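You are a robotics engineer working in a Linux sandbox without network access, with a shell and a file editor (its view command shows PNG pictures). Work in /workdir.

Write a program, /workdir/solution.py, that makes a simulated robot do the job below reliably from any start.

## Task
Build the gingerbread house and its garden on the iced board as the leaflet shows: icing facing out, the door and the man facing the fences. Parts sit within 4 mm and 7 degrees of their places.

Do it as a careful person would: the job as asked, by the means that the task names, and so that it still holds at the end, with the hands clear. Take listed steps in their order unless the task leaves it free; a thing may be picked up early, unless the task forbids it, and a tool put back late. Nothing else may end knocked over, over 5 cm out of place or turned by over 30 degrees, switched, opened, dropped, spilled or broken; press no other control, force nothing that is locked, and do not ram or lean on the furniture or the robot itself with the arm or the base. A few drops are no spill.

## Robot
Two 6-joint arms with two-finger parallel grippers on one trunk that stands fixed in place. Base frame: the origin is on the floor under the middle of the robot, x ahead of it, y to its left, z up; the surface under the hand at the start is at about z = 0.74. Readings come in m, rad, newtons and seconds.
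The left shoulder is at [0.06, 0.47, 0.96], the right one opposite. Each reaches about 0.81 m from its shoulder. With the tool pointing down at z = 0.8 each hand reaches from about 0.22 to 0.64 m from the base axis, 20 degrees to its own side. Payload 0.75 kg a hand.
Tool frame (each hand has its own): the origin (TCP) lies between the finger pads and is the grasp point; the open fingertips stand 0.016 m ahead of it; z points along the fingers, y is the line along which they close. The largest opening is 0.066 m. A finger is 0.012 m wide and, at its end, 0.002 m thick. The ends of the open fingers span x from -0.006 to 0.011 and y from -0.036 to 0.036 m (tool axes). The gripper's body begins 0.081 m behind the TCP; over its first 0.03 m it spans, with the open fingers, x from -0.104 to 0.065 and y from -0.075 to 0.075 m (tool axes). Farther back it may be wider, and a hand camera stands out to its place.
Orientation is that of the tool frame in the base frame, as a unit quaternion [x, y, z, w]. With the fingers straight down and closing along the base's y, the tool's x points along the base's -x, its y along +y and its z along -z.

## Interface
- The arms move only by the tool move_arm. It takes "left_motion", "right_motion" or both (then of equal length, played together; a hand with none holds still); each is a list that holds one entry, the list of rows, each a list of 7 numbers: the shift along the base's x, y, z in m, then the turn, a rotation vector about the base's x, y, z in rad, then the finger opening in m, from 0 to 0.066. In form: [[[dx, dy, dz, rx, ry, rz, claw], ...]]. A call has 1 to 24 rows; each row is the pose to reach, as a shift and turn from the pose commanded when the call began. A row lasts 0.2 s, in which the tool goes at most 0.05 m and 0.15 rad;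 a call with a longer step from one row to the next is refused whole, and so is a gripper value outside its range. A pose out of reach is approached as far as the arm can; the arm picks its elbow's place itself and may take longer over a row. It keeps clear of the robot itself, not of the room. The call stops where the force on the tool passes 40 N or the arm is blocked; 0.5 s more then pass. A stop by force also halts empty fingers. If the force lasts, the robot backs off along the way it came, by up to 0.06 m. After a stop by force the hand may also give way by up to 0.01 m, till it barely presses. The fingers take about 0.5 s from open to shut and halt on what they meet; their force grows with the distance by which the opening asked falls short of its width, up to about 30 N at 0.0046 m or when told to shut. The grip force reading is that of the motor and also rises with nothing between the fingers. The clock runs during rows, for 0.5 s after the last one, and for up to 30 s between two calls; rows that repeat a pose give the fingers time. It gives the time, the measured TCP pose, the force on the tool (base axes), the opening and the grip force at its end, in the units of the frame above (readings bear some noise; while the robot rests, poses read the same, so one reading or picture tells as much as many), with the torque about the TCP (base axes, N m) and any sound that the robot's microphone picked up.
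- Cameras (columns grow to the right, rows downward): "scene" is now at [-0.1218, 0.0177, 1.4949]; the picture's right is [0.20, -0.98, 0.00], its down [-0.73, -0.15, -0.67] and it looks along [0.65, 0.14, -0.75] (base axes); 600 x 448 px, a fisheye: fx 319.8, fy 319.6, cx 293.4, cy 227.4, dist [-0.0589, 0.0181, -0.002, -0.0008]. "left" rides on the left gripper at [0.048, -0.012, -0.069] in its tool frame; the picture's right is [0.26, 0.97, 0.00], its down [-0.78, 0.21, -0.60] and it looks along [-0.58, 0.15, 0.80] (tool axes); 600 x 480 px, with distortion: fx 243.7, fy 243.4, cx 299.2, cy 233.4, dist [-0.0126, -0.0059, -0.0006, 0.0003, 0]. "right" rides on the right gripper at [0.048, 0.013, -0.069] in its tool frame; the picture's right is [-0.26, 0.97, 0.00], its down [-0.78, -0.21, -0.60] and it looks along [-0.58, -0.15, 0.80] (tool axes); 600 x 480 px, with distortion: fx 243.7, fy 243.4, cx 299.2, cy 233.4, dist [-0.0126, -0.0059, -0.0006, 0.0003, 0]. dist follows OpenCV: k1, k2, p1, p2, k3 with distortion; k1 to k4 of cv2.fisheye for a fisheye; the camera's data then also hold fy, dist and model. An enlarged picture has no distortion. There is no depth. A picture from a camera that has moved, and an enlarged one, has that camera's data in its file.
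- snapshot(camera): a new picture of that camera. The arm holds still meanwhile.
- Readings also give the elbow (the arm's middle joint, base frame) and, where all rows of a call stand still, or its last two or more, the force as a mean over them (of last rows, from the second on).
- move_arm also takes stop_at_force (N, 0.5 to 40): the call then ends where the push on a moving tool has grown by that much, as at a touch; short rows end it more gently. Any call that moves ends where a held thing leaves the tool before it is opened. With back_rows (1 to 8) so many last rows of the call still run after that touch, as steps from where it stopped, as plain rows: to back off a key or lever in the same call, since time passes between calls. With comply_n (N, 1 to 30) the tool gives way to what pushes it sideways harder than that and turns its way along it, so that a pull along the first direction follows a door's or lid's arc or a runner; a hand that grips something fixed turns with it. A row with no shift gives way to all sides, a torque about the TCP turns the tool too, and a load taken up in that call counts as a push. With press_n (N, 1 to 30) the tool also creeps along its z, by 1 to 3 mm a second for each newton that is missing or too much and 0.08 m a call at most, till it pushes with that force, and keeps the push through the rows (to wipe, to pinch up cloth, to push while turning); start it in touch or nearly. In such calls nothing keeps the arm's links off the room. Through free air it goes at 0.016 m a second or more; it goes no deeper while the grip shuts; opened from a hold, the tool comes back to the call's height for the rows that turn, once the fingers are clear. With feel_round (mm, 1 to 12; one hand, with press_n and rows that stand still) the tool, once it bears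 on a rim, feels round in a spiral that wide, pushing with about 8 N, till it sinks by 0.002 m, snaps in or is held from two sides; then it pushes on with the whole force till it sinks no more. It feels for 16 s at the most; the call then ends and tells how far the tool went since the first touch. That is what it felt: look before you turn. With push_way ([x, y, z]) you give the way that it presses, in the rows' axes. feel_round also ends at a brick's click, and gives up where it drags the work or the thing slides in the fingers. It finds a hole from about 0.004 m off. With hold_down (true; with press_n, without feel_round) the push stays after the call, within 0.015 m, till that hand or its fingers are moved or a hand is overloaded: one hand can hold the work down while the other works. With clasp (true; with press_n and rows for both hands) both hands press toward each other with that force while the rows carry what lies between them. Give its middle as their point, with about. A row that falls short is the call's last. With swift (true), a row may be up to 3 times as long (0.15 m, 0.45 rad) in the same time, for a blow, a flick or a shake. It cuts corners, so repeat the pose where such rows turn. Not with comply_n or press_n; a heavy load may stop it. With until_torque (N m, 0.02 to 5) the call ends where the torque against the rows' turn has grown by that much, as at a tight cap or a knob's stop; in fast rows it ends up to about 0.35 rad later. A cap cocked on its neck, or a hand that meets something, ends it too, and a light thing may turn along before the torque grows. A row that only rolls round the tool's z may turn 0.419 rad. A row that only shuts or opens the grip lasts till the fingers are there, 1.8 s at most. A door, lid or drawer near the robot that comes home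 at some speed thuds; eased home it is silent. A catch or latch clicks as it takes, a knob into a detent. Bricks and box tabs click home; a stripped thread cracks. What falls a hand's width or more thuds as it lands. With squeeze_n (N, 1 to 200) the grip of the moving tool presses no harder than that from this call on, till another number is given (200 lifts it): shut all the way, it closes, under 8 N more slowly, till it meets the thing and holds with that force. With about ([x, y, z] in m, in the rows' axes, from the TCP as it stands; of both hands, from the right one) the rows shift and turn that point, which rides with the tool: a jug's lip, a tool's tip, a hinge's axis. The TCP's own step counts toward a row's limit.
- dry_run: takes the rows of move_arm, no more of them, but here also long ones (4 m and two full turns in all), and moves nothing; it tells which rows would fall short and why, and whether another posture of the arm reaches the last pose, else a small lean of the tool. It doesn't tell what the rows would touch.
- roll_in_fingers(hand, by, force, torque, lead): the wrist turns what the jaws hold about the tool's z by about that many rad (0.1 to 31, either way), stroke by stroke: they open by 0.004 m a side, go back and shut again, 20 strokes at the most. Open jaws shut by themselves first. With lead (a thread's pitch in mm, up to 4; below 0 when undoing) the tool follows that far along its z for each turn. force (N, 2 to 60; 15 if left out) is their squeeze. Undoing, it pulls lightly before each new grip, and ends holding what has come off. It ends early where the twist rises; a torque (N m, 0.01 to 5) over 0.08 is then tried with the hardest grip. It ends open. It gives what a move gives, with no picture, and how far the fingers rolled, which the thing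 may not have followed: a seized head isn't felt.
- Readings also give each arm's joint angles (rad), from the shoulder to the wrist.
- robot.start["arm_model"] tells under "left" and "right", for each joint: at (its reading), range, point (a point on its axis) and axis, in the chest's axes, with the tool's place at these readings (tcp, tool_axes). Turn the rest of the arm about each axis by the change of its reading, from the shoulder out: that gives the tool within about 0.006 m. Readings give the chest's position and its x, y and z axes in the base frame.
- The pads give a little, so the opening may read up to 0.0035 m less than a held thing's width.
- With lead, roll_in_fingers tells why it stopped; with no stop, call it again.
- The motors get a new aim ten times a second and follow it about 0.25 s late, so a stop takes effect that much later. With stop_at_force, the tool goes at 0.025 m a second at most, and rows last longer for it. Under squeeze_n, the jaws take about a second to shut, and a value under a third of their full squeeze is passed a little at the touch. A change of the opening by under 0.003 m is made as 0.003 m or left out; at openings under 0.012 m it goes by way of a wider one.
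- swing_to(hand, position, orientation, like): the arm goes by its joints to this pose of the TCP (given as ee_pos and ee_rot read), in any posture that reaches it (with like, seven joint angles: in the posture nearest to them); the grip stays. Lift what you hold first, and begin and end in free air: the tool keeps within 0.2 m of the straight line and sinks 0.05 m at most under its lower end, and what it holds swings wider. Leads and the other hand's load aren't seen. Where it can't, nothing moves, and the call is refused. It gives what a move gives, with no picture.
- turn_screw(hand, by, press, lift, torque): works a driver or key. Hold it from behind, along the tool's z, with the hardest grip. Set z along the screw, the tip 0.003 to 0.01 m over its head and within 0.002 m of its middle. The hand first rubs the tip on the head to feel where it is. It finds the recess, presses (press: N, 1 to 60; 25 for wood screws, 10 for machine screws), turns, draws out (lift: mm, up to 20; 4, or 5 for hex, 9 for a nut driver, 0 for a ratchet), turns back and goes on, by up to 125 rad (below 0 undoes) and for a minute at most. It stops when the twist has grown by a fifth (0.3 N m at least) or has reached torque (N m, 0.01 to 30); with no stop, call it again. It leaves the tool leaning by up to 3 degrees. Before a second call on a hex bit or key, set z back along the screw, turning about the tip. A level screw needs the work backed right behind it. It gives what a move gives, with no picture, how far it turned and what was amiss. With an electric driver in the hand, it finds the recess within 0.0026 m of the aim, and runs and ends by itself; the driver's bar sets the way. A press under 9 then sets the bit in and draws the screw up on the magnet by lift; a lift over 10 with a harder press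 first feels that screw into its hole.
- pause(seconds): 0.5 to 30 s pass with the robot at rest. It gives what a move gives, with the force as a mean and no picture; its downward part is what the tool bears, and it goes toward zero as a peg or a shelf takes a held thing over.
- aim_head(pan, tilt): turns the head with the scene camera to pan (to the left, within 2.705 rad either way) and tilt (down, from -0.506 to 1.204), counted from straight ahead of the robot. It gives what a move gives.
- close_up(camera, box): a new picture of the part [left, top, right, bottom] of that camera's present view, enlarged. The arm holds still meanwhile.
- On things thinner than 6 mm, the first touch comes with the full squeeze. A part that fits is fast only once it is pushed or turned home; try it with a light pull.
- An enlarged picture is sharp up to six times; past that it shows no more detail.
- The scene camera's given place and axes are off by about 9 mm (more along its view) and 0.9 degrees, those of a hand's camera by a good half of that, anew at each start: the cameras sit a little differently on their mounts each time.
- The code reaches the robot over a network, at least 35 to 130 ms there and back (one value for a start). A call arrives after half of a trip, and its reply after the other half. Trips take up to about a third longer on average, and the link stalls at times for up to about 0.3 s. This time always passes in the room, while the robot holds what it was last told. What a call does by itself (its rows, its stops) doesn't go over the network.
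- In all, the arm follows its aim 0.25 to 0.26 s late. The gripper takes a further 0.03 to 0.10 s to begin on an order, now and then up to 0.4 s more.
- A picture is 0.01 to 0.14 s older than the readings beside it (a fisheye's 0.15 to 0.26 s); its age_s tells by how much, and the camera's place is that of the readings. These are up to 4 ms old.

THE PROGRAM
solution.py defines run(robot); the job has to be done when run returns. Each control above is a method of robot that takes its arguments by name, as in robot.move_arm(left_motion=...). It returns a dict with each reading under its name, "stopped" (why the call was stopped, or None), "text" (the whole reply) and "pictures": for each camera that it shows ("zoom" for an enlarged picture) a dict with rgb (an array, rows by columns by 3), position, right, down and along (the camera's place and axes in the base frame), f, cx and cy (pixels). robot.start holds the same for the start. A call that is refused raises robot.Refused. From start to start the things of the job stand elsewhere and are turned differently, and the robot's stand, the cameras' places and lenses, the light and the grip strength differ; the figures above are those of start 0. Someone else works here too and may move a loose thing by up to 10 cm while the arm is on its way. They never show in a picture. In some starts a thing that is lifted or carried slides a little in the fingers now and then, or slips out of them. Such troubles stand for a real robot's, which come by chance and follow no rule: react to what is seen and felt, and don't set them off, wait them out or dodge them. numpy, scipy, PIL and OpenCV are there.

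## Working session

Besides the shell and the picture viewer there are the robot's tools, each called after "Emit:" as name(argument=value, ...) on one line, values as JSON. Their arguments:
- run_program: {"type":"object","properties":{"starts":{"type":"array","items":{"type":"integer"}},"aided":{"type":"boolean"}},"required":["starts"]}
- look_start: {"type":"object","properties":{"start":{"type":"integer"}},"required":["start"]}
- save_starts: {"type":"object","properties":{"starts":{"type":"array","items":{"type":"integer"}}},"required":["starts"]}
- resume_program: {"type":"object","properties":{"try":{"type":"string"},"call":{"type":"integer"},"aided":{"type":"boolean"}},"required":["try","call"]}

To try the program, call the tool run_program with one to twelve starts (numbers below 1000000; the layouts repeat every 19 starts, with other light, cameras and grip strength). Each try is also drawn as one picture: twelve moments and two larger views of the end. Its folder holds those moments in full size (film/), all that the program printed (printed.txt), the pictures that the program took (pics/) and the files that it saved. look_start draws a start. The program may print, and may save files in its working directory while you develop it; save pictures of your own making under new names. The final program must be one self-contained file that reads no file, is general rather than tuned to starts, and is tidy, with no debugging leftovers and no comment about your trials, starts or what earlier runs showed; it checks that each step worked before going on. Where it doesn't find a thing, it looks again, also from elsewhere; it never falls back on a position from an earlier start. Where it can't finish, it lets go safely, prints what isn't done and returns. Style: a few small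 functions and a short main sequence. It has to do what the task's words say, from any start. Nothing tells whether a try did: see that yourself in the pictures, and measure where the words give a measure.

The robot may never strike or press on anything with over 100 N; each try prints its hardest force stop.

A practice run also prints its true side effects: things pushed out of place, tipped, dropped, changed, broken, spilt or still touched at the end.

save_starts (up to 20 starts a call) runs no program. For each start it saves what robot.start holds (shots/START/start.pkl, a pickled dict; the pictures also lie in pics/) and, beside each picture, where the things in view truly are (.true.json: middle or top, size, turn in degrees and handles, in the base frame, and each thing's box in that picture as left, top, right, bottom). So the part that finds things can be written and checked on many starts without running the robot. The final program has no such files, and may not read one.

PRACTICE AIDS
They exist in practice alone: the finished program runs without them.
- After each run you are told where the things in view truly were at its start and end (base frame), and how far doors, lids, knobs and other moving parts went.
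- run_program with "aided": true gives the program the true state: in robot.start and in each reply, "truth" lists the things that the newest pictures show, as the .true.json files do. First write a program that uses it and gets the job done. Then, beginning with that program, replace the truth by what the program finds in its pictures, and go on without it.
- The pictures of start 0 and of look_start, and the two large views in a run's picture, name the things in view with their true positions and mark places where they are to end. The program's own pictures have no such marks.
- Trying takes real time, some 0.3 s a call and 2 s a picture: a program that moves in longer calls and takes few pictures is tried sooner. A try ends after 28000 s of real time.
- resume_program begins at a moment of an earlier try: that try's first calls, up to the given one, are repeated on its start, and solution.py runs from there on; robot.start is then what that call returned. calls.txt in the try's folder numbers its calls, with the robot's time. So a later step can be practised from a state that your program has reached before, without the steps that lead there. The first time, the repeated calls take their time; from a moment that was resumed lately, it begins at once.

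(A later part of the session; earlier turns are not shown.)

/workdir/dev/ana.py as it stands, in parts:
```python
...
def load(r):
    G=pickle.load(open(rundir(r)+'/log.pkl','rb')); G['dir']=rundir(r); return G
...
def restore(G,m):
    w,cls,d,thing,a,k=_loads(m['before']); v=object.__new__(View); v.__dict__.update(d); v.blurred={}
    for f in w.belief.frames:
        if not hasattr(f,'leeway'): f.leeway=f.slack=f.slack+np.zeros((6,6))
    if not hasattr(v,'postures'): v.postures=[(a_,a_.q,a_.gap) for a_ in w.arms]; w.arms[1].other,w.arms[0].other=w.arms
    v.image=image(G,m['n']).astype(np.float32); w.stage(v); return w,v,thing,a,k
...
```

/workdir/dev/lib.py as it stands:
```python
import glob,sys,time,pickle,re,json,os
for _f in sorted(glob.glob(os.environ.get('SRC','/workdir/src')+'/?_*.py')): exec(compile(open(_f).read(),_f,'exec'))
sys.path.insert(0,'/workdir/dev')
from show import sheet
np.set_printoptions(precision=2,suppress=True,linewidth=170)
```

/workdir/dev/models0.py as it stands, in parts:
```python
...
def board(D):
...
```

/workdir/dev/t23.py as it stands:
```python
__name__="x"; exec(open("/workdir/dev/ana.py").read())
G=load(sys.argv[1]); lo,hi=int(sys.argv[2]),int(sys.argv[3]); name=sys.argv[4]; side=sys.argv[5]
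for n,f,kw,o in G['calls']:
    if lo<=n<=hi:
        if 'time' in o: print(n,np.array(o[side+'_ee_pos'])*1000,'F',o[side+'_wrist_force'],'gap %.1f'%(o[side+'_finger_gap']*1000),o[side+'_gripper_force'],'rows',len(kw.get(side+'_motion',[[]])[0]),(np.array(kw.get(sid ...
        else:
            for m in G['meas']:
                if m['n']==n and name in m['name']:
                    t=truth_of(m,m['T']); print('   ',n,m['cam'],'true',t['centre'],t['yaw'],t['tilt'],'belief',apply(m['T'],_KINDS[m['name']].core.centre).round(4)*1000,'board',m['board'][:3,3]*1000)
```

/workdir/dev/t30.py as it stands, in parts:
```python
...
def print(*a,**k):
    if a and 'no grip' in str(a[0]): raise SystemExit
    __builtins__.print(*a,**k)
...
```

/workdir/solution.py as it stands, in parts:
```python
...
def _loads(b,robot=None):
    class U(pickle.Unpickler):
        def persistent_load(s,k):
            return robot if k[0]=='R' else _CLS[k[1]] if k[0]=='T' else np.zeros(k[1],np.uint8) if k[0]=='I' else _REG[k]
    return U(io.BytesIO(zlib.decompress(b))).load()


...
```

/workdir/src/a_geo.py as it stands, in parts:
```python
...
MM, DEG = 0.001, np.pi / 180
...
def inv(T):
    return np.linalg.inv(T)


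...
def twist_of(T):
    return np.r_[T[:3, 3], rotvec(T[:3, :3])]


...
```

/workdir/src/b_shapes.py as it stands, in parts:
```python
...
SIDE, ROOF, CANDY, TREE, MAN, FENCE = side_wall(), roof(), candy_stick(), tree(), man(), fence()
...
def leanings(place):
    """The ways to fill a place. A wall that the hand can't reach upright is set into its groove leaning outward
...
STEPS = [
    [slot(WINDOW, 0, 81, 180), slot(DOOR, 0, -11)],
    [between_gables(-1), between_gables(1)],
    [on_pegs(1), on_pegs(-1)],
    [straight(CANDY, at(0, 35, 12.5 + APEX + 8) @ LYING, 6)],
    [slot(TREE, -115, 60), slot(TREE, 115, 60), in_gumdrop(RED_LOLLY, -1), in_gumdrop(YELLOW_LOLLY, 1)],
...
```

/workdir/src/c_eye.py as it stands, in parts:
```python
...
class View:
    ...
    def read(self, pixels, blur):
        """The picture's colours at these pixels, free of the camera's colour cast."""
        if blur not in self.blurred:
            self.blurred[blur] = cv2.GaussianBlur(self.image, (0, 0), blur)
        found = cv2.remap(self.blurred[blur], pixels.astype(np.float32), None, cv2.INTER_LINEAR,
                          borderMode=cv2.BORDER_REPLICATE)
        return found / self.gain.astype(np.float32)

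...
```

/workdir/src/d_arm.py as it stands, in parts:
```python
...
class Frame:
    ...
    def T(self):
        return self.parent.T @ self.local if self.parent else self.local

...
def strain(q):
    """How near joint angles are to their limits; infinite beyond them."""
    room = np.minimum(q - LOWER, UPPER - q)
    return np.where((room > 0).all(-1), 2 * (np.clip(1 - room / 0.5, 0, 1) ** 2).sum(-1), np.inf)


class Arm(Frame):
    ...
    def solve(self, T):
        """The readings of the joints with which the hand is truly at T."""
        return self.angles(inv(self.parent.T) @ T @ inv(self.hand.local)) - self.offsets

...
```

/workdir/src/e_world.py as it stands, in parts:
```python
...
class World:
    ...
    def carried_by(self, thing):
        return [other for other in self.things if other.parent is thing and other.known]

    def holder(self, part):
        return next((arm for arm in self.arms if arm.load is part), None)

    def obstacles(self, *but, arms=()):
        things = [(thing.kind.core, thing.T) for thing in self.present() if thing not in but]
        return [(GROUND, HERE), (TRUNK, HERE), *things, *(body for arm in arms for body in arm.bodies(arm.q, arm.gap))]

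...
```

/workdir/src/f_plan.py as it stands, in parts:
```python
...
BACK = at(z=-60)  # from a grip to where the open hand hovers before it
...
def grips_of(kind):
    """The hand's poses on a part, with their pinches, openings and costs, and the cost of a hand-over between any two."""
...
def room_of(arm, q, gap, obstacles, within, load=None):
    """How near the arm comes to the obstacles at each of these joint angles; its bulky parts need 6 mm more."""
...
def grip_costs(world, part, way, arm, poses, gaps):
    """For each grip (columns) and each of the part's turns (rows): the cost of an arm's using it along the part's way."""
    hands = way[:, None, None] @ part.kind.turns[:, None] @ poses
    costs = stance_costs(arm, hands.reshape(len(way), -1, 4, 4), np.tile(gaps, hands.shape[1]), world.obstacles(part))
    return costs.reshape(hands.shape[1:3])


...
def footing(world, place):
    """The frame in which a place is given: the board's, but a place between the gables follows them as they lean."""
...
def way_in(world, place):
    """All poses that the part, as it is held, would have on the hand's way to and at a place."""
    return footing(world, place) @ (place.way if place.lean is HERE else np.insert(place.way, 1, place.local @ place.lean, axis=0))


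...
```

View /workdir/runs/014_start52/film.png

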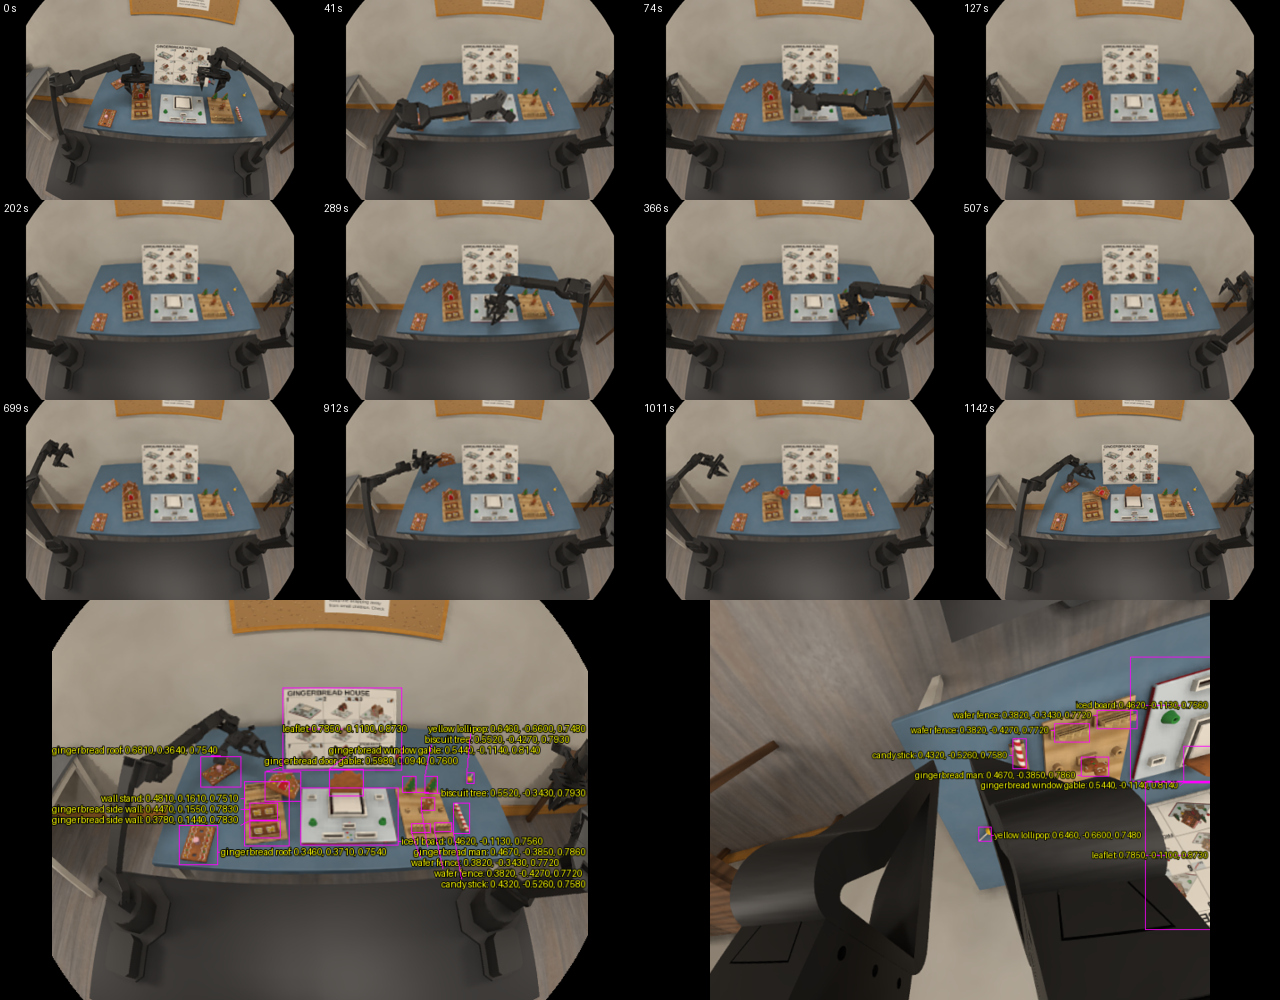

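```bash
cd /workdir; cat dev/t38.py; cat dev/mock.py; cat dev/t35.py; cat dev/x4.py; SRC=/workdir/old/src_4 timeout 100 python dev/ana.py 14:64 ls | grep '#' | cut -c1-60 | tr '\n' ';'
```

```text
__name__='x'; exec(open('/workdir/dev/ana.py').read())
G=load('13:66'); w=_loads(G['cks'][124][1]); part=next(t for t in w.things if t.kind is WINDOW); place=STEPS[0][0]
grips=grips_of(WINDOW); print(w.board.T[:3,3], [a.offsets/DEG for a in w.arms], [twist_of(a.parent.T)[:3]/MM for a in w.arms])
def show(goal):
    for arm in w.arms:
        c=grip_costs(w,part,way_in(w,goal),arm,grips.poses,grips.gaps)[0]
        for k in np.argsort(c+grips.costs)[:6]:
            if np.isfinite(c[k]): H=w.board.T@goal.way[0]@grips.poses[k]; print('  ',arm.name,grips.pinches[k].point,grips.pinches[k].skew,'%.1f'%c[k],H[:3,2],H[2,0].round(1),arm.solve(H))
for angle in 0,-4,-8,-12,-16:
    rise, tilt = 0.62 * abs(angle), turn(0, angle * DEG)
    way = np.array([place.way[0] @ at(z=rise), *place.way[1:]]) @ tilt
    print(angle); show(place._replace(way=way, lean=at(z=56 + rise) @ tilt @ at(z=-56)))
exec(open('/workdir/dev/lib.py').read())
def layouts():
    L={}
    for line in open('/workdir/lay.txt'):
        if line.startswith('START'): cur=L.setdefault(int(line.split()[1]),[]); continue
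        m=re.match(r'\s+([a-z ]+?)\s+(\[.*?\]) (\[.*?\]) (\S+) (\S+) ',line)
        cur.append((m[1],np.array(eval(m[2])),float(m[4]),float(m[5])))
    return L
LAY=layouts(); _D=pickle.load(open('/workdir/dev/lolly.pkl','rb'))
class R:
    class Refused(Exception): pass
def mock_world(k):
    r=R(); r.start=pickle.load(open(f'/workdir/shots/{k}/start.pkl','rb'))
    w=World(r); w.scene.put(None,at(-120,0,1490),0)
    for s in w.stands: s.known=False
    roofs=[t for t in w.loose if t.kind is ROOF]
    for name,c,yaw,tilt in LAY[k]:
        flat=pose([*c[:2],TABLE])@at(yaw=yaw)
        if name=='iced board':
            w.board.put(None,flat,0); w.leaflet.put(None,flat@at(0,220),0)
            w.table=Solid([(box(c[0]/MM-200,c[0]/MM+520,c[1]/MM-650,c[1]/MM+650,715,740),CLOTH)])
        if name=='wall stand': w.stands[0].put(None,flat,0)
        if name=='gingerbread door gable' and not w.stands[0].known: w.stands[0].put(None,flat@at(0,-35),0)
        if name=='gingerbread man' and not w.stands[1].known: w.stands[1].put(None,flat,0)
        if name=='trimmings stand': w.stands[1].put(None,flat,0)
        if name=='candy stick': w.stands[2].put(None,flat,0)
        if name=='gingerbread roof': roofs.pop().put(None,flat,0)
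        if 'lollipop' in name:
            t=next(t for t in w.loose if t.kind.name==name)
            t.put(None,pose(c)@at(yaw=_D.get((k,name),yaw-90)+90)@turn(0,tilt*DEG)@pose(-t.kind.core.centre),0)
    for a in w.arms: a.q=a.home.copy(); a.correct(0)
    return w
ROWS=[0]
def _drive(self,path,wait,touching=False):
    ROWS[0]+=len(path)+wait+2.5
    self.q=np.array(path[-1]); self.correct(0)
def _grip(self,gap):
    ROWS[0]+=7; self.claw=gap; self.gap=gap if gap else self._w
Arm.drive=_drive; Arm.grip=_grip
LOOKS=[0]
def look(w,c,*a,**k): LOOKS[0]+=1; return [True]*len(a)
def find(w,t):
    if not t.known: raise SystemExit
    park(w,*w.arms)
    if t.parent is None and not t.kind.steady and not peer_at(w,middle_of(t)): print('NOPEER',end=' ')
_take=take
def take(w,arm,part,G,pinch):
    arm._w=pinch.width; arm.gap=opening(pinch)
    return _take(w,arm,part,G,pinch)
_plan=plan
def describe(step):
    if not step: return 'NOGRIP'
    f,arm,part=step[:3]; s=f'{f.__name__[:4]}:{arm.name[0]}'
    if f.__name__ in('pick_up','hand_over'):
        p=step[-1]; G=step[-2]; s+=f'({p.point[0]:.0f},{p.point[2]:.0f},w{p.width:.0f}'+(f',s{p.skew})' if p.skew else ')')
    else: s+=('%.0f'%(np.arccos(step[3].lean[2,2])/DEG) if any(step[3].local is p.local for p in itertools.chain(*STEPS)) else 'YARD' if step[3].local is YARD.local else 'TABLE')+f'(z{(w.board.T@step[3].local@step[4]@inv(part.local))[2,2]:.1f})'
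    return s
def plan(w,part,place):
    t=time.time(); step=_plan(w,part,place); print(describe(step)+(f'[{time.time()-t:.0f}s]' if time.time()-t>3 else ''),end=' ',flush=True); return step
_route=route
def route(w,arm,goal):
    t=time.time()
    try: r=_route(w,arm,goal)
    except Trouble:
        obs=w.obstacles(arm.load,arms=[arm.other]); print('ROUTEFAIL',arm.q,goal,room_of(arm,np.array([arm.q,goal]),arm.gap if arm.load else max(arm.gap,arm.claw),obs,0.03,arm.load)/MM,arm.other.q); raise SystemExit
    if time.time()-t>1.5 or len(r)>3: print('{route %d %.0fs}'%(len(r),time.time()-t),end=' ')
    return r
if __name__=='__main__':
  for k in map(int,sys.argv[1:]):
    w=mock_world(k); t0=time.time(); ROWS[0]=LOOKS[0]=0
    print('== layout',k,'unknown:',[t.kind.name for t in w.things if not t.known])
    for place in itertools.chain(*STEPS):
        if not any(t.known and t.kind is place.kind and all(misfit(w,t,o)>1 for o in itertools.chain(*STEPS)) for t in w.things): continue
        print(place.kind.name[:6].upper(),end=' ')
        try: fill(w,place)
        except Trouble as e: print('FAILED',e); break
    print('  time %.0f s, sim %.0f s, looks %d'%(time.time()-t0,ROWS[0]*0.2,LOOKS[0]))
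__name__='x'; exec(open('/workdir/dev/mock.py').read())
import traceback
_att=attempt
def attempt(job,w,*a):
    try: job(w,*a); return True
    except Trouble as e: print(e, [f'{f.name}:{f.line[:60]}' for f in traceback.extract_tb(e.__traceback__)][-3:], [x.q for x in w.arms]); return False
P=list(itertools.chain(*STEPS))
for arg in sys.argv[1:]:
    k,lo,hi=map(int,arg.split(':')); w=mock_world(k)
    for p in P[:lo]:
        t=next(t for t in w.things if t.kind is p.kind and t.parent is not w.board); t.put(w.board,p.local,0)
    for p in P[lo:hi]:
        print('\n',k,p.kind.name,end=' ')
        try: fill(w,p)
        except SystemExit: pass
_KEYS={0: [0.498, -0.078, 0.517, 0.196, 0.535, -0.372], 1: [0.462, -0.042, 0.476, 0.222, 0.466, -0.322], 2: [0.427, -0.148, 0.452, 0.111, 0.432, -0.42], 3: [0.462, -0.042, 0.463, 0.22, 0.476, -0.33], 4: [0.462, 0.028, 0.475, 0.266, 0.499, -0.266], 5: [0.462, 0.028, 0.483, 0.265, 0.49, -0.265], 6: [0.462, 0.028, 0.466, 0.284, 0.467, -0.244], 7: [0.498, -0.007, 0.503, 0.243, 0.553, -0.303], 8: [0.392, 0.028, 0.419, 0.269, 0.404, -0.262], 9: [0.533, -0.042, 0.545, 0.22, 0.559, -0.328], 10: [0.462, -0.113, 0.476, 0.16, 0.491, -0.415], 11: [0.462, 0.028, 0.476, 0.289, 0.486, -0.252], 12: [0.392, -0.113, 0.414, 0.138, 0.397, -0.385], 13: [0.427, -0.007, 0.436, 0.23, 0.466, -0.289], 14: [0.462, -0.113, 0.481, 0.161, 0.468, -0.385], 15: [0.427, -0.078, 0.432, 0.172, 0.497, -0.385], 16: [0.392, 0.028, 0.409, 0.287, 0.387, -0.266], 17: [0.462, 0.028, 0.481, 0.279, 0.453, -0.267], 18: [0.392, 0.028, 0.421, 0.287, 0.4, -0.248]}
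class _Skip(BaseException): pass
_print2=print
def print(*a):
    _print2(*a)
    if not str(a[0]).startswith('['):
        _G['tr']=_G.get('tr',0)+1
        if _G['tr']>_G.get('maxtr',3): raise _Skip()
def _main(robot):
    w=World(robot); get_ready(w); P=list(itertools.chain(*STEPS))
    key=min(_KEYS,key=lambda k:norm(np.array(_KEYS[k])-np.concatenate([t.T[:2,3] for t in (w.board,*w.stands[:2])]))); fails=0
    _say('layout',key,'unknown',[t.kind.name for t in w.things if not t.known])
    for i in _JOBS[key]:
        _G['tr']=0
        try: fill(w,P[i]); _say('DONE',i,'%.2f'%min(misfit(w,p,P[i]) for p in w.things),'t=%.0f'%_G['t'])
        except (_Skip,Trouble) as e:
            _say('SKIP',i,P[i].kind.name,e); fails+=1; _G['tr']=0
            if i<7 or fails>1: return
            clear_hands(w)
    _G['tr']=0; inspect(w); _say('misfits',[round(float(min(misfit(w,p,P[i]) for p in w.things)),2) for i in _JOBS[key]])
#77 pick_up left window gable;#89 hand_over left window gable;#107 put_down right window gable;#130 pick_up left door gable;#147 put_down left door gable;#175 pick_up left side wall;#186 put_down left side wall;#215 !! no grip gets the side wall to its place;#223 !! no grip gets the side wall to its place;#223 !! no grip gets the side wall to its place;#225 !! no grip gets the side wall to its place;#229 pick_up right door gable;#242 put_down right door gable;#264 !! no grip gets the side wall to its place;#272 !! no grip gets the side wall to its place;#272 !! no grip gets the side wall to its place;#274 !! no grip gets the side wall to its place;#278 !! no grip gets the side wall to its place;#280 !! no grip gets the side wall to its place;
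```

```bash
cd /workdir; SRC=/workdir/old/src_4 timeout 100 python dev/ana.py 14:64 tr2 205 232 | cut -c1-125; cat > dev/t38.py <<'E'
__name__='x'; exec(open('/workdir/dev/ana.py').read())
G=load('14:64'); w=_loads(G['cks'][215][1]); part=next(t for t in w.things if t.kind is SIDE and t.parent is not w.board); place=STEPS[1][1]
grips=grips_of(SIDE); print(w.board.T[:3,3], [a.offsets/DEG for a in w.arms], [twist_of(a.parent.T)[:3]/MM for a in w.arms], (footing(w,place)[:3,3]-w.board.T[:3,3])/MM)
print([(t.kind.name,twist_of(t.local)[3:]/DEG,t.local[:3,3]/MM) for t in w.carried_by(w.board)])
def show(goal):
    for arm in w.arms:
        way=way_in(w,goal)
        c=grip_costs(w,part,way,arm,grips.poses,grips.gaps)[0]
        hands=way[0]@grips.poses; q=arm.solve(np.array([hands,hands@BACK,*(T@grips.poses for T in way[1:])])); ok=np.isfinite(strain(q).max(0))
        print('  ',arm.name,'reach',ok.sum(),'free',np.isfinite(c).sum())
        for k in np.flatnonzero(ok)[:12]:
            r=[room_of(arm,q[j,k,None],grips.gaps[k],w.obstacles(part),0.02)[0]/MM for j in range(len(q))]
            if min(r)>-3: print('     ',grips.pinches[k].point,'%.1f'%c[k],hands[k][:3,2],hands[k][2,0].round(1),q[0,k],np.round(r,0))
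for g in leanings(place): print('lean %.0f'%(np.arccos(g.lean[2,2])/DEG)); show(g)
E
timeout 200 python dev/t38.py | cut -c1-220
```

```text
152:n205 s ic+0.9/394 do+0.9/450 wi+0.9/119 si*+0.9/114 e(-0.4 0.4 -1.4) y180/-180 t11/12
156:n206 l ic+0.9/450 do_0.0/0 wi+0.8/77 si*+0.9/249 e(-0.4 0.2 -1.2) y180/180 t11/12
160:n208 r ic+0.7/195 do+0.8/227 wi+0.9/173 si*+0.9/203 e(-0.1 -0.3 -0.7) y180/180 t11/11
164:n209 s ic+0.9/403 do+0.9/450 wi+0.9/107 si*+0.9/116 e(1.0 -0.4 -1.7) y180/180 t11/11
168:n210 l ic+0.8/450 do_0.0/0 wi+0.8/77 si*+0.8/179 e(1.0 -0.4 -1.7) y180/180 t11/11
170:n215 l ic+0.9/435 si+0.9/325 e(0.6 0.4 -0.1) y180/180 t6/7
#215 !! no grip gets the side wall to its place
171:n222 s ic+0.9/450 e(0.0 -0.0 -0.7) y-90/-90 t0/0
172:n223 s si+0.9/263 e(0.9 0.2 -1.2) y180/180 t7/7
#223 !! no grip gets the side wall to its place
#223 !! no grip gets the side wall to its place
173:n224 s ic+0.9/450 e(0.0 -0.0 -0.7) y-90/-90 t0/0
174:n225 s si+0.9/256 e(1.0 0.1 -1.3) y180/180 t7/7
#225 !! no grip gets the side wall to its place
175:n226 s ic+0.9/450 e(0.0 -0.0 -0.7) y-90/-90 t0/0
176:n227 s si+0.9/253 e(1.1 0.1 -1.4) y180/180 t7/7
177:n228 s do+0.9/450 e(0.7 0.4 -1.2) y-90/-90 t4/4
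178:n229 s wi+0.9/357 e(0.3 -0.0 -1.4) y90/90 t0/0
#229 pick_up right door gable
180:n232 r ic+0.9/330 do+0.8/441 e(0.8 0.4 -1.2) y-90/-90 t4/4
[ 0.5  -0.01  0.74] [array([ 0.34, -0.04, -0.14, -0.22, -1.96, -0.46]), array([-1.69,  0.25, -0.56,  3.31,  1.16,  0.63])] [array([-2.22,  0.69,  0.84]), array([ 0.34, -1.29,  0.57])] [-2.02  0.01  0.  ]
[('side wall', array([ -5.35,   4.59, -90.  ]), array([-52.14,  35.05,  13.61])), ('door gable', array([4.51, 0.09, 0.42]), array([ -0.48, -10.56,  12.53])), ('window gable', array([  0.02,  -0.73, 179.93]), array([-0.52
lean 0
   left reach 0 free 0
   right reach 91 free 3
      (0, 0, 50) 3.6 [ 0.26 -0.   -0.97] -0.3 [ 0.8   1.08  0.63 -0.25  1.23  0.81] [ 4. 20. 11. 20. 20. 18. 20.]
      (0, 0, 50) inf [ 0.26 -0.   -0.97] 0.3 [ 0.81  1.05  0.71 -0.25  1.19 -2.31] [-1. 19.  6. 14. 18. 16. 20.]
lean 6
   left reach 0 free 0
   right reach 102 free 17
      (0, 0, 50) 0.9 [ 0.26  0.1  -0.96] -0.3 [ 0.77  0.97  0.86 -0.18  1.05  0.79] [ 8. 20.  8. 16. 20. 20. 20. 20.]
      (0, 0, 50) 2.4 [ 0.26  0.1  -0.96] 0.3 [ 0.78  0.94  0.91 -0.18  1.01 -2.34] [ 5. 20.  3. 12. 19. 20. 19. 20.]
lean 11
   left reach 1 free 0
   right reach 100 free 24
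      (0, 0, 50) 2.5 [ 0.5   0.16 -0.85] -0.5 [ 0.81  0.8   1.26 -0.48  0.61  1.11] [ 4. 16.  2. 12. 20. 20. 19. 20.]
      (0, 0, 50) 0.5 [ 0.26  0.18 -0.95] -0.3 [ 0.74  0.9   0.99 -0.1   0.92  0.75] [17. 20. 10. 20. 20. 20. 20. 20.]
      (0, 0, 50) 0.4 [ 0.26  0.18 -0.95] 0.3 [ 0.75  0.88  1.04 -0.1   0.89 -2.38] [ 9. 20.  7. 15. 20. 20. 20. 20.]
lean 16
   left reach 4 free 0
   right reach 99 free 34
      (0, 0, 50) 3.0 [ 0.    0.28 -0.96] 0.0 [0.65 1.04 0.7  0.18 1.24 0.56] [20. 20. 19. 20. 20. 20. 20. 20.]
      (0, 0, 50) 0.8 [ 0.5   0.24 -0.83] -0.5 [ 0.78  0.75  1.35 -0.42  0.49  1.09] [ 8. 20.  7. 13. 20. 20. 20. 20.]
      (0, 0, 50) 0.3 [ 0.26  0.26 -0.93] -0.2 [ 0.71  0.84  1.11 -0.    0.8   0.69] [20. 20. 18. 20. 20. 20. 20. 20.]
      (0, 0, 50) 2.3 [ 0.    0.28 -0.96] -0.0 [ 0.65  1.    0.77  0.18  1.19 -2.59] [20. 20. 20. 20. 20. 20. 20. 20.]
      (0, 0, 50) 0.5 [ 0.26  0.26 -0.93] 0.2 [ 0.72  0.82  1.15 -0.    0.78 -2.45] [12. 20. 10. 16. 20. 20. 20. 20.]
```

```bash
cd /workdir; export SRC=/workdir/old/src_4; timeout 100 python dev/ana.py 14:64 see 3 0.9 160r 170r 172r; cp pics/m.png pics/m1.png; timeout 100 python dev/ana.py 14:51 see 3 0.9 219r 229r 233r; python -c "
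import cv2,numpy as np
a,b=cv2.imread('pics/m1.png'),cv2.imread('pics/m.png'); cv2.imwrite('pics/m.png',np.vstack([a[:440],b[:440]]))"; timeout 100 python dev/ana.py 14:51 tr2 345 436 | cut -c1-125 | awk 'NR%1==0' | grep -v "^[0-9]*:n[0-9]* s ic+[0-9./]* e" | head -60
```

```text
191:n345 r ic+0.9/253 do+0.6/195 wi+0.8/59 si*+0.7/164 e(-0.0 -0.1 -0.6) y8/10 t5/7
195:n349 l ic+0.8/204 do+0.8/171 wi+0.9/236 si*+0.8/233 e(-0.1 -0.7 0.1) y-0/1 t6/7
199:n350 s ic+0.9/450 do+0.9/450 wi+1.0/73 si*+0.8/129 e(-0.2 -0.4 0.2) y0/1 t6/7
203:n351 r ic+0.8/213 do+0.6/116 wi+0.9/65 si*+0.8/110 e(0.5 -0.5 0.0) y0/1 t6/7
207:n354 l ic+0.8/236 do+0.9/190 wi+0.8/144 si*+0.9/156 e(0.2 -0.6 -0.2) y0/1 t6/8
211:n355 s ic+0.9/450 do+0.9/450 wi+1.0/73 si*+0.7/129 e(0.2 -0.4 -1.2) y0/1 t6/8
215:n356 r ic+0.9/180 do+0.9/152 wi+0.9/77 si*+0.7/250 e(0.3 -0.4 -1.2) y0/1 t6/8
219:n358 l ic+0.8/241 do+0.8/198 wi+0.8/152 si*+0.7/164 e(0.6 0.0 -0.1) y0/1 t6/8
223:n359 s ic+0.9/348 do+0.9/450 wi+1.0/73 si*+0.8/120 e(0.6 0.1 -1.1) y0/1 t6/8
227:n360 r ic+0.9/174 do+0.9/93 wi+0.9/80 si*+0.8/271 e(0.8 -0.0 -1.2) y0/1 t6/8
229:n365 r ic+0.7/245 siNO0.2/262 e(-0.1 8.0 -0.1) y0/0 t0/19
231:n366 s ic+0.9/391 siNO0.2/114 e(-0.0 8.0 -0.1) y0/0 t0/19
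#366 !! the side wall isn't where it should be
233:n374 s siNO0.1/450 e(-0.0 8.0 -0.1) y0/0 t0/19
234:n376 r siNO0.2/450 e(-0.0 8.0 -0.1) y0/0 t0/19
235:n377 r siNO0.4/219 e(-0.0 8.0 -0.1) y0/0 t0/19
237:n380 s si+0.9/167 e(-1.4 1.5 -4.6) y-1/0 t22/19
236:n386 r siNO0.2/159 e(-0.4 0.2 -3.1) y-0/0 t18/19
#387 pick_up right side wall
238:n390 r si+0.8/286 e(0.7 1.9 -3.9) y-0/0 t23/19
239:n392 r si+0.6/450 e(0.5 1.9 -3.5) y-0/0 t22/19
240:n397 s si*+0.8/172 e(1.9 0.2 -5.1) y-1/0 t21/22
241:n398 r si*+0.7/162 e(-0.4 0.9 -3.2) y-2/0 t23/22
#398 put_down right side wall
245:n403 s ic+0.9/393 do+0.9/450 wi+0.9/115 si*+0.8/118 e(1.6 -2.6 -1.4) y10/10 t1/1
249:n404 r ic+0.7/142 do_0.3/20 wi+0.9/244 si*+0.7/108 e(0.1 -2.1 -2.3) y11/10 t1/1
253:n408 l ic+0.8/242 do+0.9/181 wi+0.9/172 si*+0.9/243 e(1.2 -2.8 -2.5) y8/8 t1/0
257:n409 s ic+0.9/313 do+0.9/450 wi+0.9/61 si*+0.8/66 e(1.4 -0.7 -1.3) y5/8 t1/0
261:n410 r ic+0.7/152 do_0.6/22 wi+0.9/271 si*+0.7/113 e(0.6 -0.7 -1.4) y5/8 t1/0
265:n415 l ic+0.8/228 do+0.9/143 wi+0.9/145 si*+0.7/196 e(-0.3 -1.1 0.0) y0/3 t1/1
269:n416 s ic+0.9/419 do+0.9/450 wi+1.0/52 si*_0.8/25 e(-0.3 -1.0 0.0) y0/3 t1/1
273:n417 r ic+0.7/150 do_0.7/28 wi+1.0/450 si*+0.6/78 e(-0.4 -0.9 0.0) y0/3 t1/0
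277:n419 l ic+0.7/254 do+0.9/157 wi+0.9/152 si*NO0.3/104 e(-0.1 -1.0 -0.6) y-0/2 t0/1
281:n420 s ic+0.9/326 do+0.9/450 wi+1.0/53 si*_0.0/0 e(-0.1 -1.0 0.4) y-0/2 t0/1
285:n421 r ic+0.8/141 do+0.8/43 wi+0.9/353 si*+0.5/122 e(-0.9 -0.8 -0.6) y-0/2 t0/1
289:n423 l ic+0.8/256 do+0.9/162 wi+0.9/152 si*+0.5/99 e(-0.3 -0.0 -1.7) y0/2 t1/0
293:n424 s ic+0.9/354 do+0.9/450 wi+1.0/52 si*_0.0/0 e(-0.3 -0.0 -1.7) y0/2 t1/0
297:n425 r ic+0.8/139 do+0.7/45 wi+0.9/326 si*+0.6/95 e(0.0 0.8 -2.2) y1/2 t3/0
299:n429 r ic+0.9/164 si+0.7/354 e(-0.5 -0.6 -1.2) y2/2 t3/0
301:n436 s si+0.8/190 e(-1.0 -0.9 -1.8) y2/2 t3/0
```

View /workdir/pics/m.png

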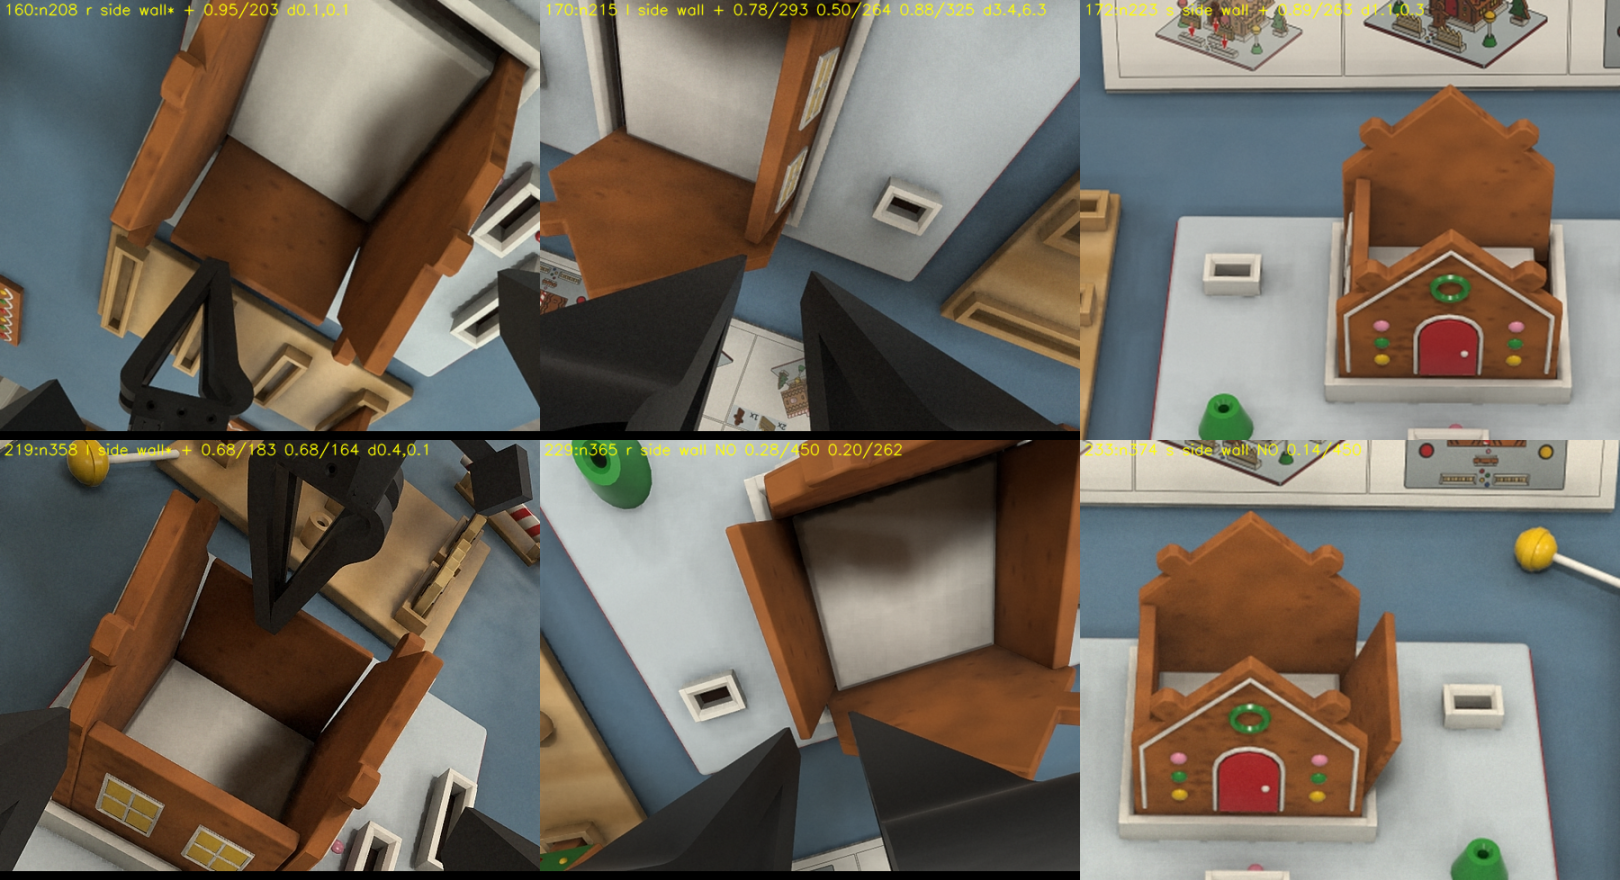

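```bash
cd /workdir; export SRC=/workdir/old/src_4; timeout 100 python dev/t23.py 14:64 202 215 side left | cut -c1-170; timeout 200 python dev/t32.py 'wall|gable' 14:62 14:65 14:68 14:51 14:57 14:59 14:80 14:37 14:50 14:85 14:64 14:52 | awk '{print}' | grep -v " t[0-2]|[^t]*$" | cut -c1-150
```

```text
    202 left true [0.532, 0.051, 0.8] -180.0 12 belief [536.   48.  800.5] board [501.45  -9.38 739.99]
203 [549.2  63.5 839.5] F [-1.9, 1.5, 0.3] gap 7.0 5.5 rows 13 [-2.1 -4.  -2.5]
    204 right true [0.533, 0.049, 0.796] -180.0 12 belief [536.   47.2 794.5] board [501.42  -9.36 740.  ]
    205 scene true [0.533, 0.049, 0.796] -180.0 12 belief [536.   47.  794.6] board [501.43  -9.34 740.  ]
    206 left true [0.533, 0.049, 0.796] 180.0 12 belief [536.1  46.8 794.7] board [501.42  -9.34 740.  ]
207 [548.3  63.1 836. ] F [4.8, -4.4, -1.1] gap 7.0 6.0 rows 4 [ 1.  -0.6 12.1]
    208 right true [0.532, 0.049, 0.792] 180.0 11 belief [535.4  46.4 791.3] board [501.41  -9.31 740.  ]
    209 scene true [0.531, 0.049, 0.793] 180.0 11 belief [535.4  46.3 791.3] board [501.4   -9.31 740.  ]
    210 left true [0.531, 0.049, 0.793] 180.0 11 belief [535.4  46.3 791.3] board [501.4   -9.31 740.  ]
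211 [548.5  63.6 836.6] F [2.0, -1.8, 0.1] gap 16.9 0.1 rows 1 [0. 0. 0.]
212 [549.3  52.7 835.5] F [-4.9, 4.6, 0.2] gap 16.9 0.0 rows 6 [ -1.2  -9.6 -14.4]
213 [545.   55.9 852.1] F [6.4, -5.9, -0.4] gap 16.9 0.1 rows 6 [-4.5  3.3 34.5]
214 [534.8  63.7 890.4] F [6.3, -4.1, -1.0] gap 16.9 0.1 rows 5 [-11.2   8.2  35.4]
    215 left true [0.533, 0.041, 0.785] 180.0 7 belief [537.   39.1 784.9] board [501.4   -9.31 740.  ]
2 216 right side  ( 0.0 -6.0 17.0 t12| 0.7 -6.3 16.8) ( 1.0 -5.0  8.0 t11| 1.7 -5.5  6.9) ( 1.0 -6.0  5.0 t12| 0.8 -6.2  3.5) 
8 304 right side  ( 0.0 -5.0 18.0 t12| 0.2 -4.8 17.8) ( 1.0 -2.0 14.0 t13| 0.2 -2.8 12.8) ( 2.0 -4.0 11.0 t13| 1.6 -4.3  9.9) 
1 333 right side  (-1.0 -4.0 16.0 t7|-0.7 -4.5 16.1) ( 2.0 -3.0  7.0 t8| 2.3 -3.4  5.9) ( 0.0 -4.0  3.0 t8| 0.7 -4.0  1.9) FAIL
7 202 right windo (-0.0 14.0 17.1 t11| 0.2 12.7 16.5) (-0.0 13.0  4.1 t13|-0.5 13.5  2.9) (-1.0 13.0  8.1 t12|-1.2 12.6  5.9) 
7 349 left side w ( 1.0 -7.0 16.0 t17| 1.2 -7.2 16.1) ( 0.0 -8.0 15.0 t17|-0.4 -8.0 13.9) ( 2.0 -9.0  6.0 t17| 1.2 -8.7  6.0) 
9 98 right windo (-1.0 -1.0 17.1 t1|-0.9 -1.1 16.1) (-3.0 -3.0  9.1 t4|-1.7 -3.5  8.3) FAIL
0 226 right side  (-1.0 -8.0 17.0 t17|-0.5 -8.4 17.2) ( 0.0 -7.0 13.0 t17|-0.1 -6.9 12.4) (-1.0 -8.0  7.0 t17|-0.2 -8.2  6.5) 
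0 219 left side w ( 1.0 -9.0 16.0 t16| 0.6 -9.3 15.6) ( 0.0 -8.0 14.0 t16|-0.0 -8.0 12.7) (-1.0 -7.0 11.0 t16|-1.0 -7.7  9.8) 
5 133 right windo (-0.0 13.0 17.1 t11| 0.9 13.2 16.3) ( 1.0 12.0 14.1 t12| 1.7 12.0 12.7) (-1.0 11.0  6.1 t11|-0.2 11.6  5.4) 
5 216 left side w (-2.0 -9.0 18.0 t16|-1.6 -8.6 17.8) ( 0.0 -10.0 12.0 t16|-0.3 -9.8 11.7) ( 0.0 -8.0  8.0 t16| 0.0 -8.3  8.0) 
5 275 right side  (-0.0 -9.0 17.0 t17|-0.2 -8.6 16.6) (-0.0 -9.0 12.0 t18| 0.4 -8.9 11.3) (-1.0 -10.0  8.0 t17|-1.1 -9.1  7.4) 
4 186 left side w ( 1.0 -7.0 16.0 t12| 0.9 -6.6 16.5) ( 0.0 -5.0 12.0 t12| 0.7 -5.4 10.7) ( 2.0 -5.0  9.0 t11| 1.3 -4.8  7.3) FAIL
2 361 right windo  
2 365 right windo (-2.0  4.0 17.1 t3|-1.5  3.8 16.3) (-1.0  3.0  8.1 t3|-0.8  3.7  7.2) (-1.0  4.0  2.1 t3|-0.9  4.0  0.3) 
2 403 left door g  FAIL
```

```bash
cd /workdir; export SRC=/workdir/old/src_4; timeout 100 python dev/t23.py 14:51 353 366 side right | cut -c1-170; cat > /tmp/a.py <<'E'
__name__='x'; exec(open('/workdir/dev/ana.py').read())
for R,n,side in ('14:51',360,'right'),('14:64',210,'left'):
    G=load(R); m=[m for m in G['meas'] if m['n']==n][-1]; w,v,t,a,k=restore(G,m); arm=w.holder(t)
    print(R,arm.pinch,'hand in part',inv(t.local)[:3,3]/MM,'z',inv(t.local)[:3,2],'y',inv(t.local)[:3,1])
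    for c in G['calls']:
        if n<c[0]<=n+4: print(c[0],(np.array(c[2][side+'_motion'][0])[:,:6]*[1000,1000,1000,57,57,57]).round(1).tolist())
E
timeout 100 python /tmp/a.py
```

```text
353 [472.7 -58.8 821.8] F [2.9, 3.7, -1.6] gap 5.0 6.5 rows 18 [1.1 0.9 4.5]
    354 left true [0.464, -0.061, 0.79] 1.0 8 belief [459.9 -59.1 789.8] board [422.68  -4.58 739.99]
    355 scene true [0.464, -0.061, 0.791] 1.0 8 belief [459.9 -59.  789.8] board [422.66  -4.6  739.99]
    356 right true [0.464, -0.061, 0.791] 1.0 8 belief [460.  -59.  789.8] board [422.67  -4.59 740.  ]
357 [471.1 -59.5 818.1] F [5.4, 4.8, -2.3] gap 5.0 6.7 rows 4 [-4.1  1.6 -5.5]
    358 left true [0.462, -0.062, 0.786] 1.0 8 belief [458.3 -59.6 785.9] board [422.66  -4.68 740.  ]
    359 scene true [0.462, -0.062, 0.787] 1.0 8 belief [458.3 -59.6 785.9] board [422.66  -4.67 740.  ]
    360 right true [0.462, -0.062, 0.787] 1.0 8 belief [458.4 -59.7 785.8] board [422.69  -4.63 740.  ]
361 [471.7 -59.  818.6] F [5.4, 4.0, -1.5] gap 16.8 0.0 rows 1 [0. 0. 0.]
362 [471.9 -54.5 820.9] F [-3.4, -4.0, 0.1] gap 16.8 0.1 rows 5 [ -1.3   4.8 -12.6]
363 [474.5 -55.3 844.4] F [4.8, 3.7, -1.1] gap 16.8 0.0 rows 6 [ 6.8 -4.8 39.6]
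364 [475.5 -62.5 883.6] F [1.0, 1.4, -1.5] gap 16.8 0.2 rows 5 [ 0.9 -6.1 42.6]
    365 right true [0.462, -0.066, 0.784] 0.0 19 belief [457.6 -55.7 783.9] board [422.69  -4.64 740.  ]
    366 scene true [0.462, -0.066, 0.784] 0.0 19 belief [457.6 -55.7 783.9] board [422.68  -4.64 740.  ]
14:51 Pinch(point=(10, 0, 56), axis=array([0., 1., 0.]), width=8, depth=7, cost=0.31, skew=0) hand in part [11.23 -0.7  65.46] z [-0.01  0.04 -1.  ] y [-0.01  1.    0.04]
361 [[0.0, 0.0, 0.0, 0.0, 0.0, 0.0]]
362 [[0.5, -1.1, -14.2, -0.8, 0.9, -0.1], [0.5, -1.1, -14.2, -0.8, 0.9, -0.1], [-0.1, 0.9, -13.6, -0.8, 0.9, -0.1], [-0.7, 2.9, -13.1, -0.8, 0.9, -0.1], [-1.3, 4.8, -12.6, -0.7, 0.9, -0.1]]
363 [[7.0, -1.1, 20.0, 1.2, -1.4, -0.2], [7.0, -1.1, 20.0, 1.2, -1.4, -0.2], [6.9, -2.0, 24.9, 1.2, -1.4, -0.3], [6.9, -2.9, 29.8, 1.2, -1.4, -0.3], [6.8, -3.9, 34.7, 1.2, -1.4, -0.3], [6.8, -4.8, 39.6, 1.2, -1.4, -0.3]]
364 [[1.8, 1.9, 3.4, 0.5, -0.5, -0.0], [1.8, 1.9, 3.4, 0.5, -0.5, -0.0], [1.5, -0.8, 16.5, 0.5, -0.5, -0.1], [1.2, -3.5, 29.5, 0.5, -0.5, -0.2], [0.9, -6.1, 42.6, 0.4, -0.5, -0.3]]
14:64 Pinch(point=(-10, 0, 56), axis=array([0., 1., 0.]), width=8, depth=7, cost=0.31, skew=0) hand in part [-15.23  -0.75  79.98] z [-0.27  0.01 -0.96] y [-0.   -1.   -0.01]
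211 [[0.0, 0.0, 0.0, 0.0, 0.0, 0.0]]
212 [[-0.5, 0.3, -13.9, 1.0, 0.8, -0.0], [-0.5, 0.3, -13.9, 1.0, 0.8, -0.0], [-0.7, -2.2, -14.0, 1.0, 0.9, -0.0], [-0.8, -4.7, -14.1, 1.0, 1.0, -0.0], [-1.0, -7.1, -14.2, 1.0, 1.1, -0.0], [-1.2, -9.6, -14.4, 1.0, 1.2, 0.0]]
213 [[1.6, -1.1, 16.4, -0.8, -0.9, 0.0], [1.6, -1.1, 16.4, -0.8, -0.9, 0.0], [0.1, -0.0, 20.9, -0.8, -0.9, 0.0], [-1.4, 1.1, 25.5, -0.8, -0.9, 0.0], [-2.9, 2.2, 30.0, -0.8, -0.9, 0.0], [-4.5, 3.3, 34.5, -0.8, -0.9, 0.0]]
214 [[0.9, -0.6, -1.0, 0.1, 0.1, 0.1], [0.9, -0.6, -1.0, 0.1, 0.1, 0.1], [-3.1, 2.4, 11.1, 0.1, 0.1, 0.1], [-7.1, 5.3, 23.2, 0.1, 0.1, 0.1], [-11.2, 8.2, 35.4, 0.1, 0.1, 0.1]]
```

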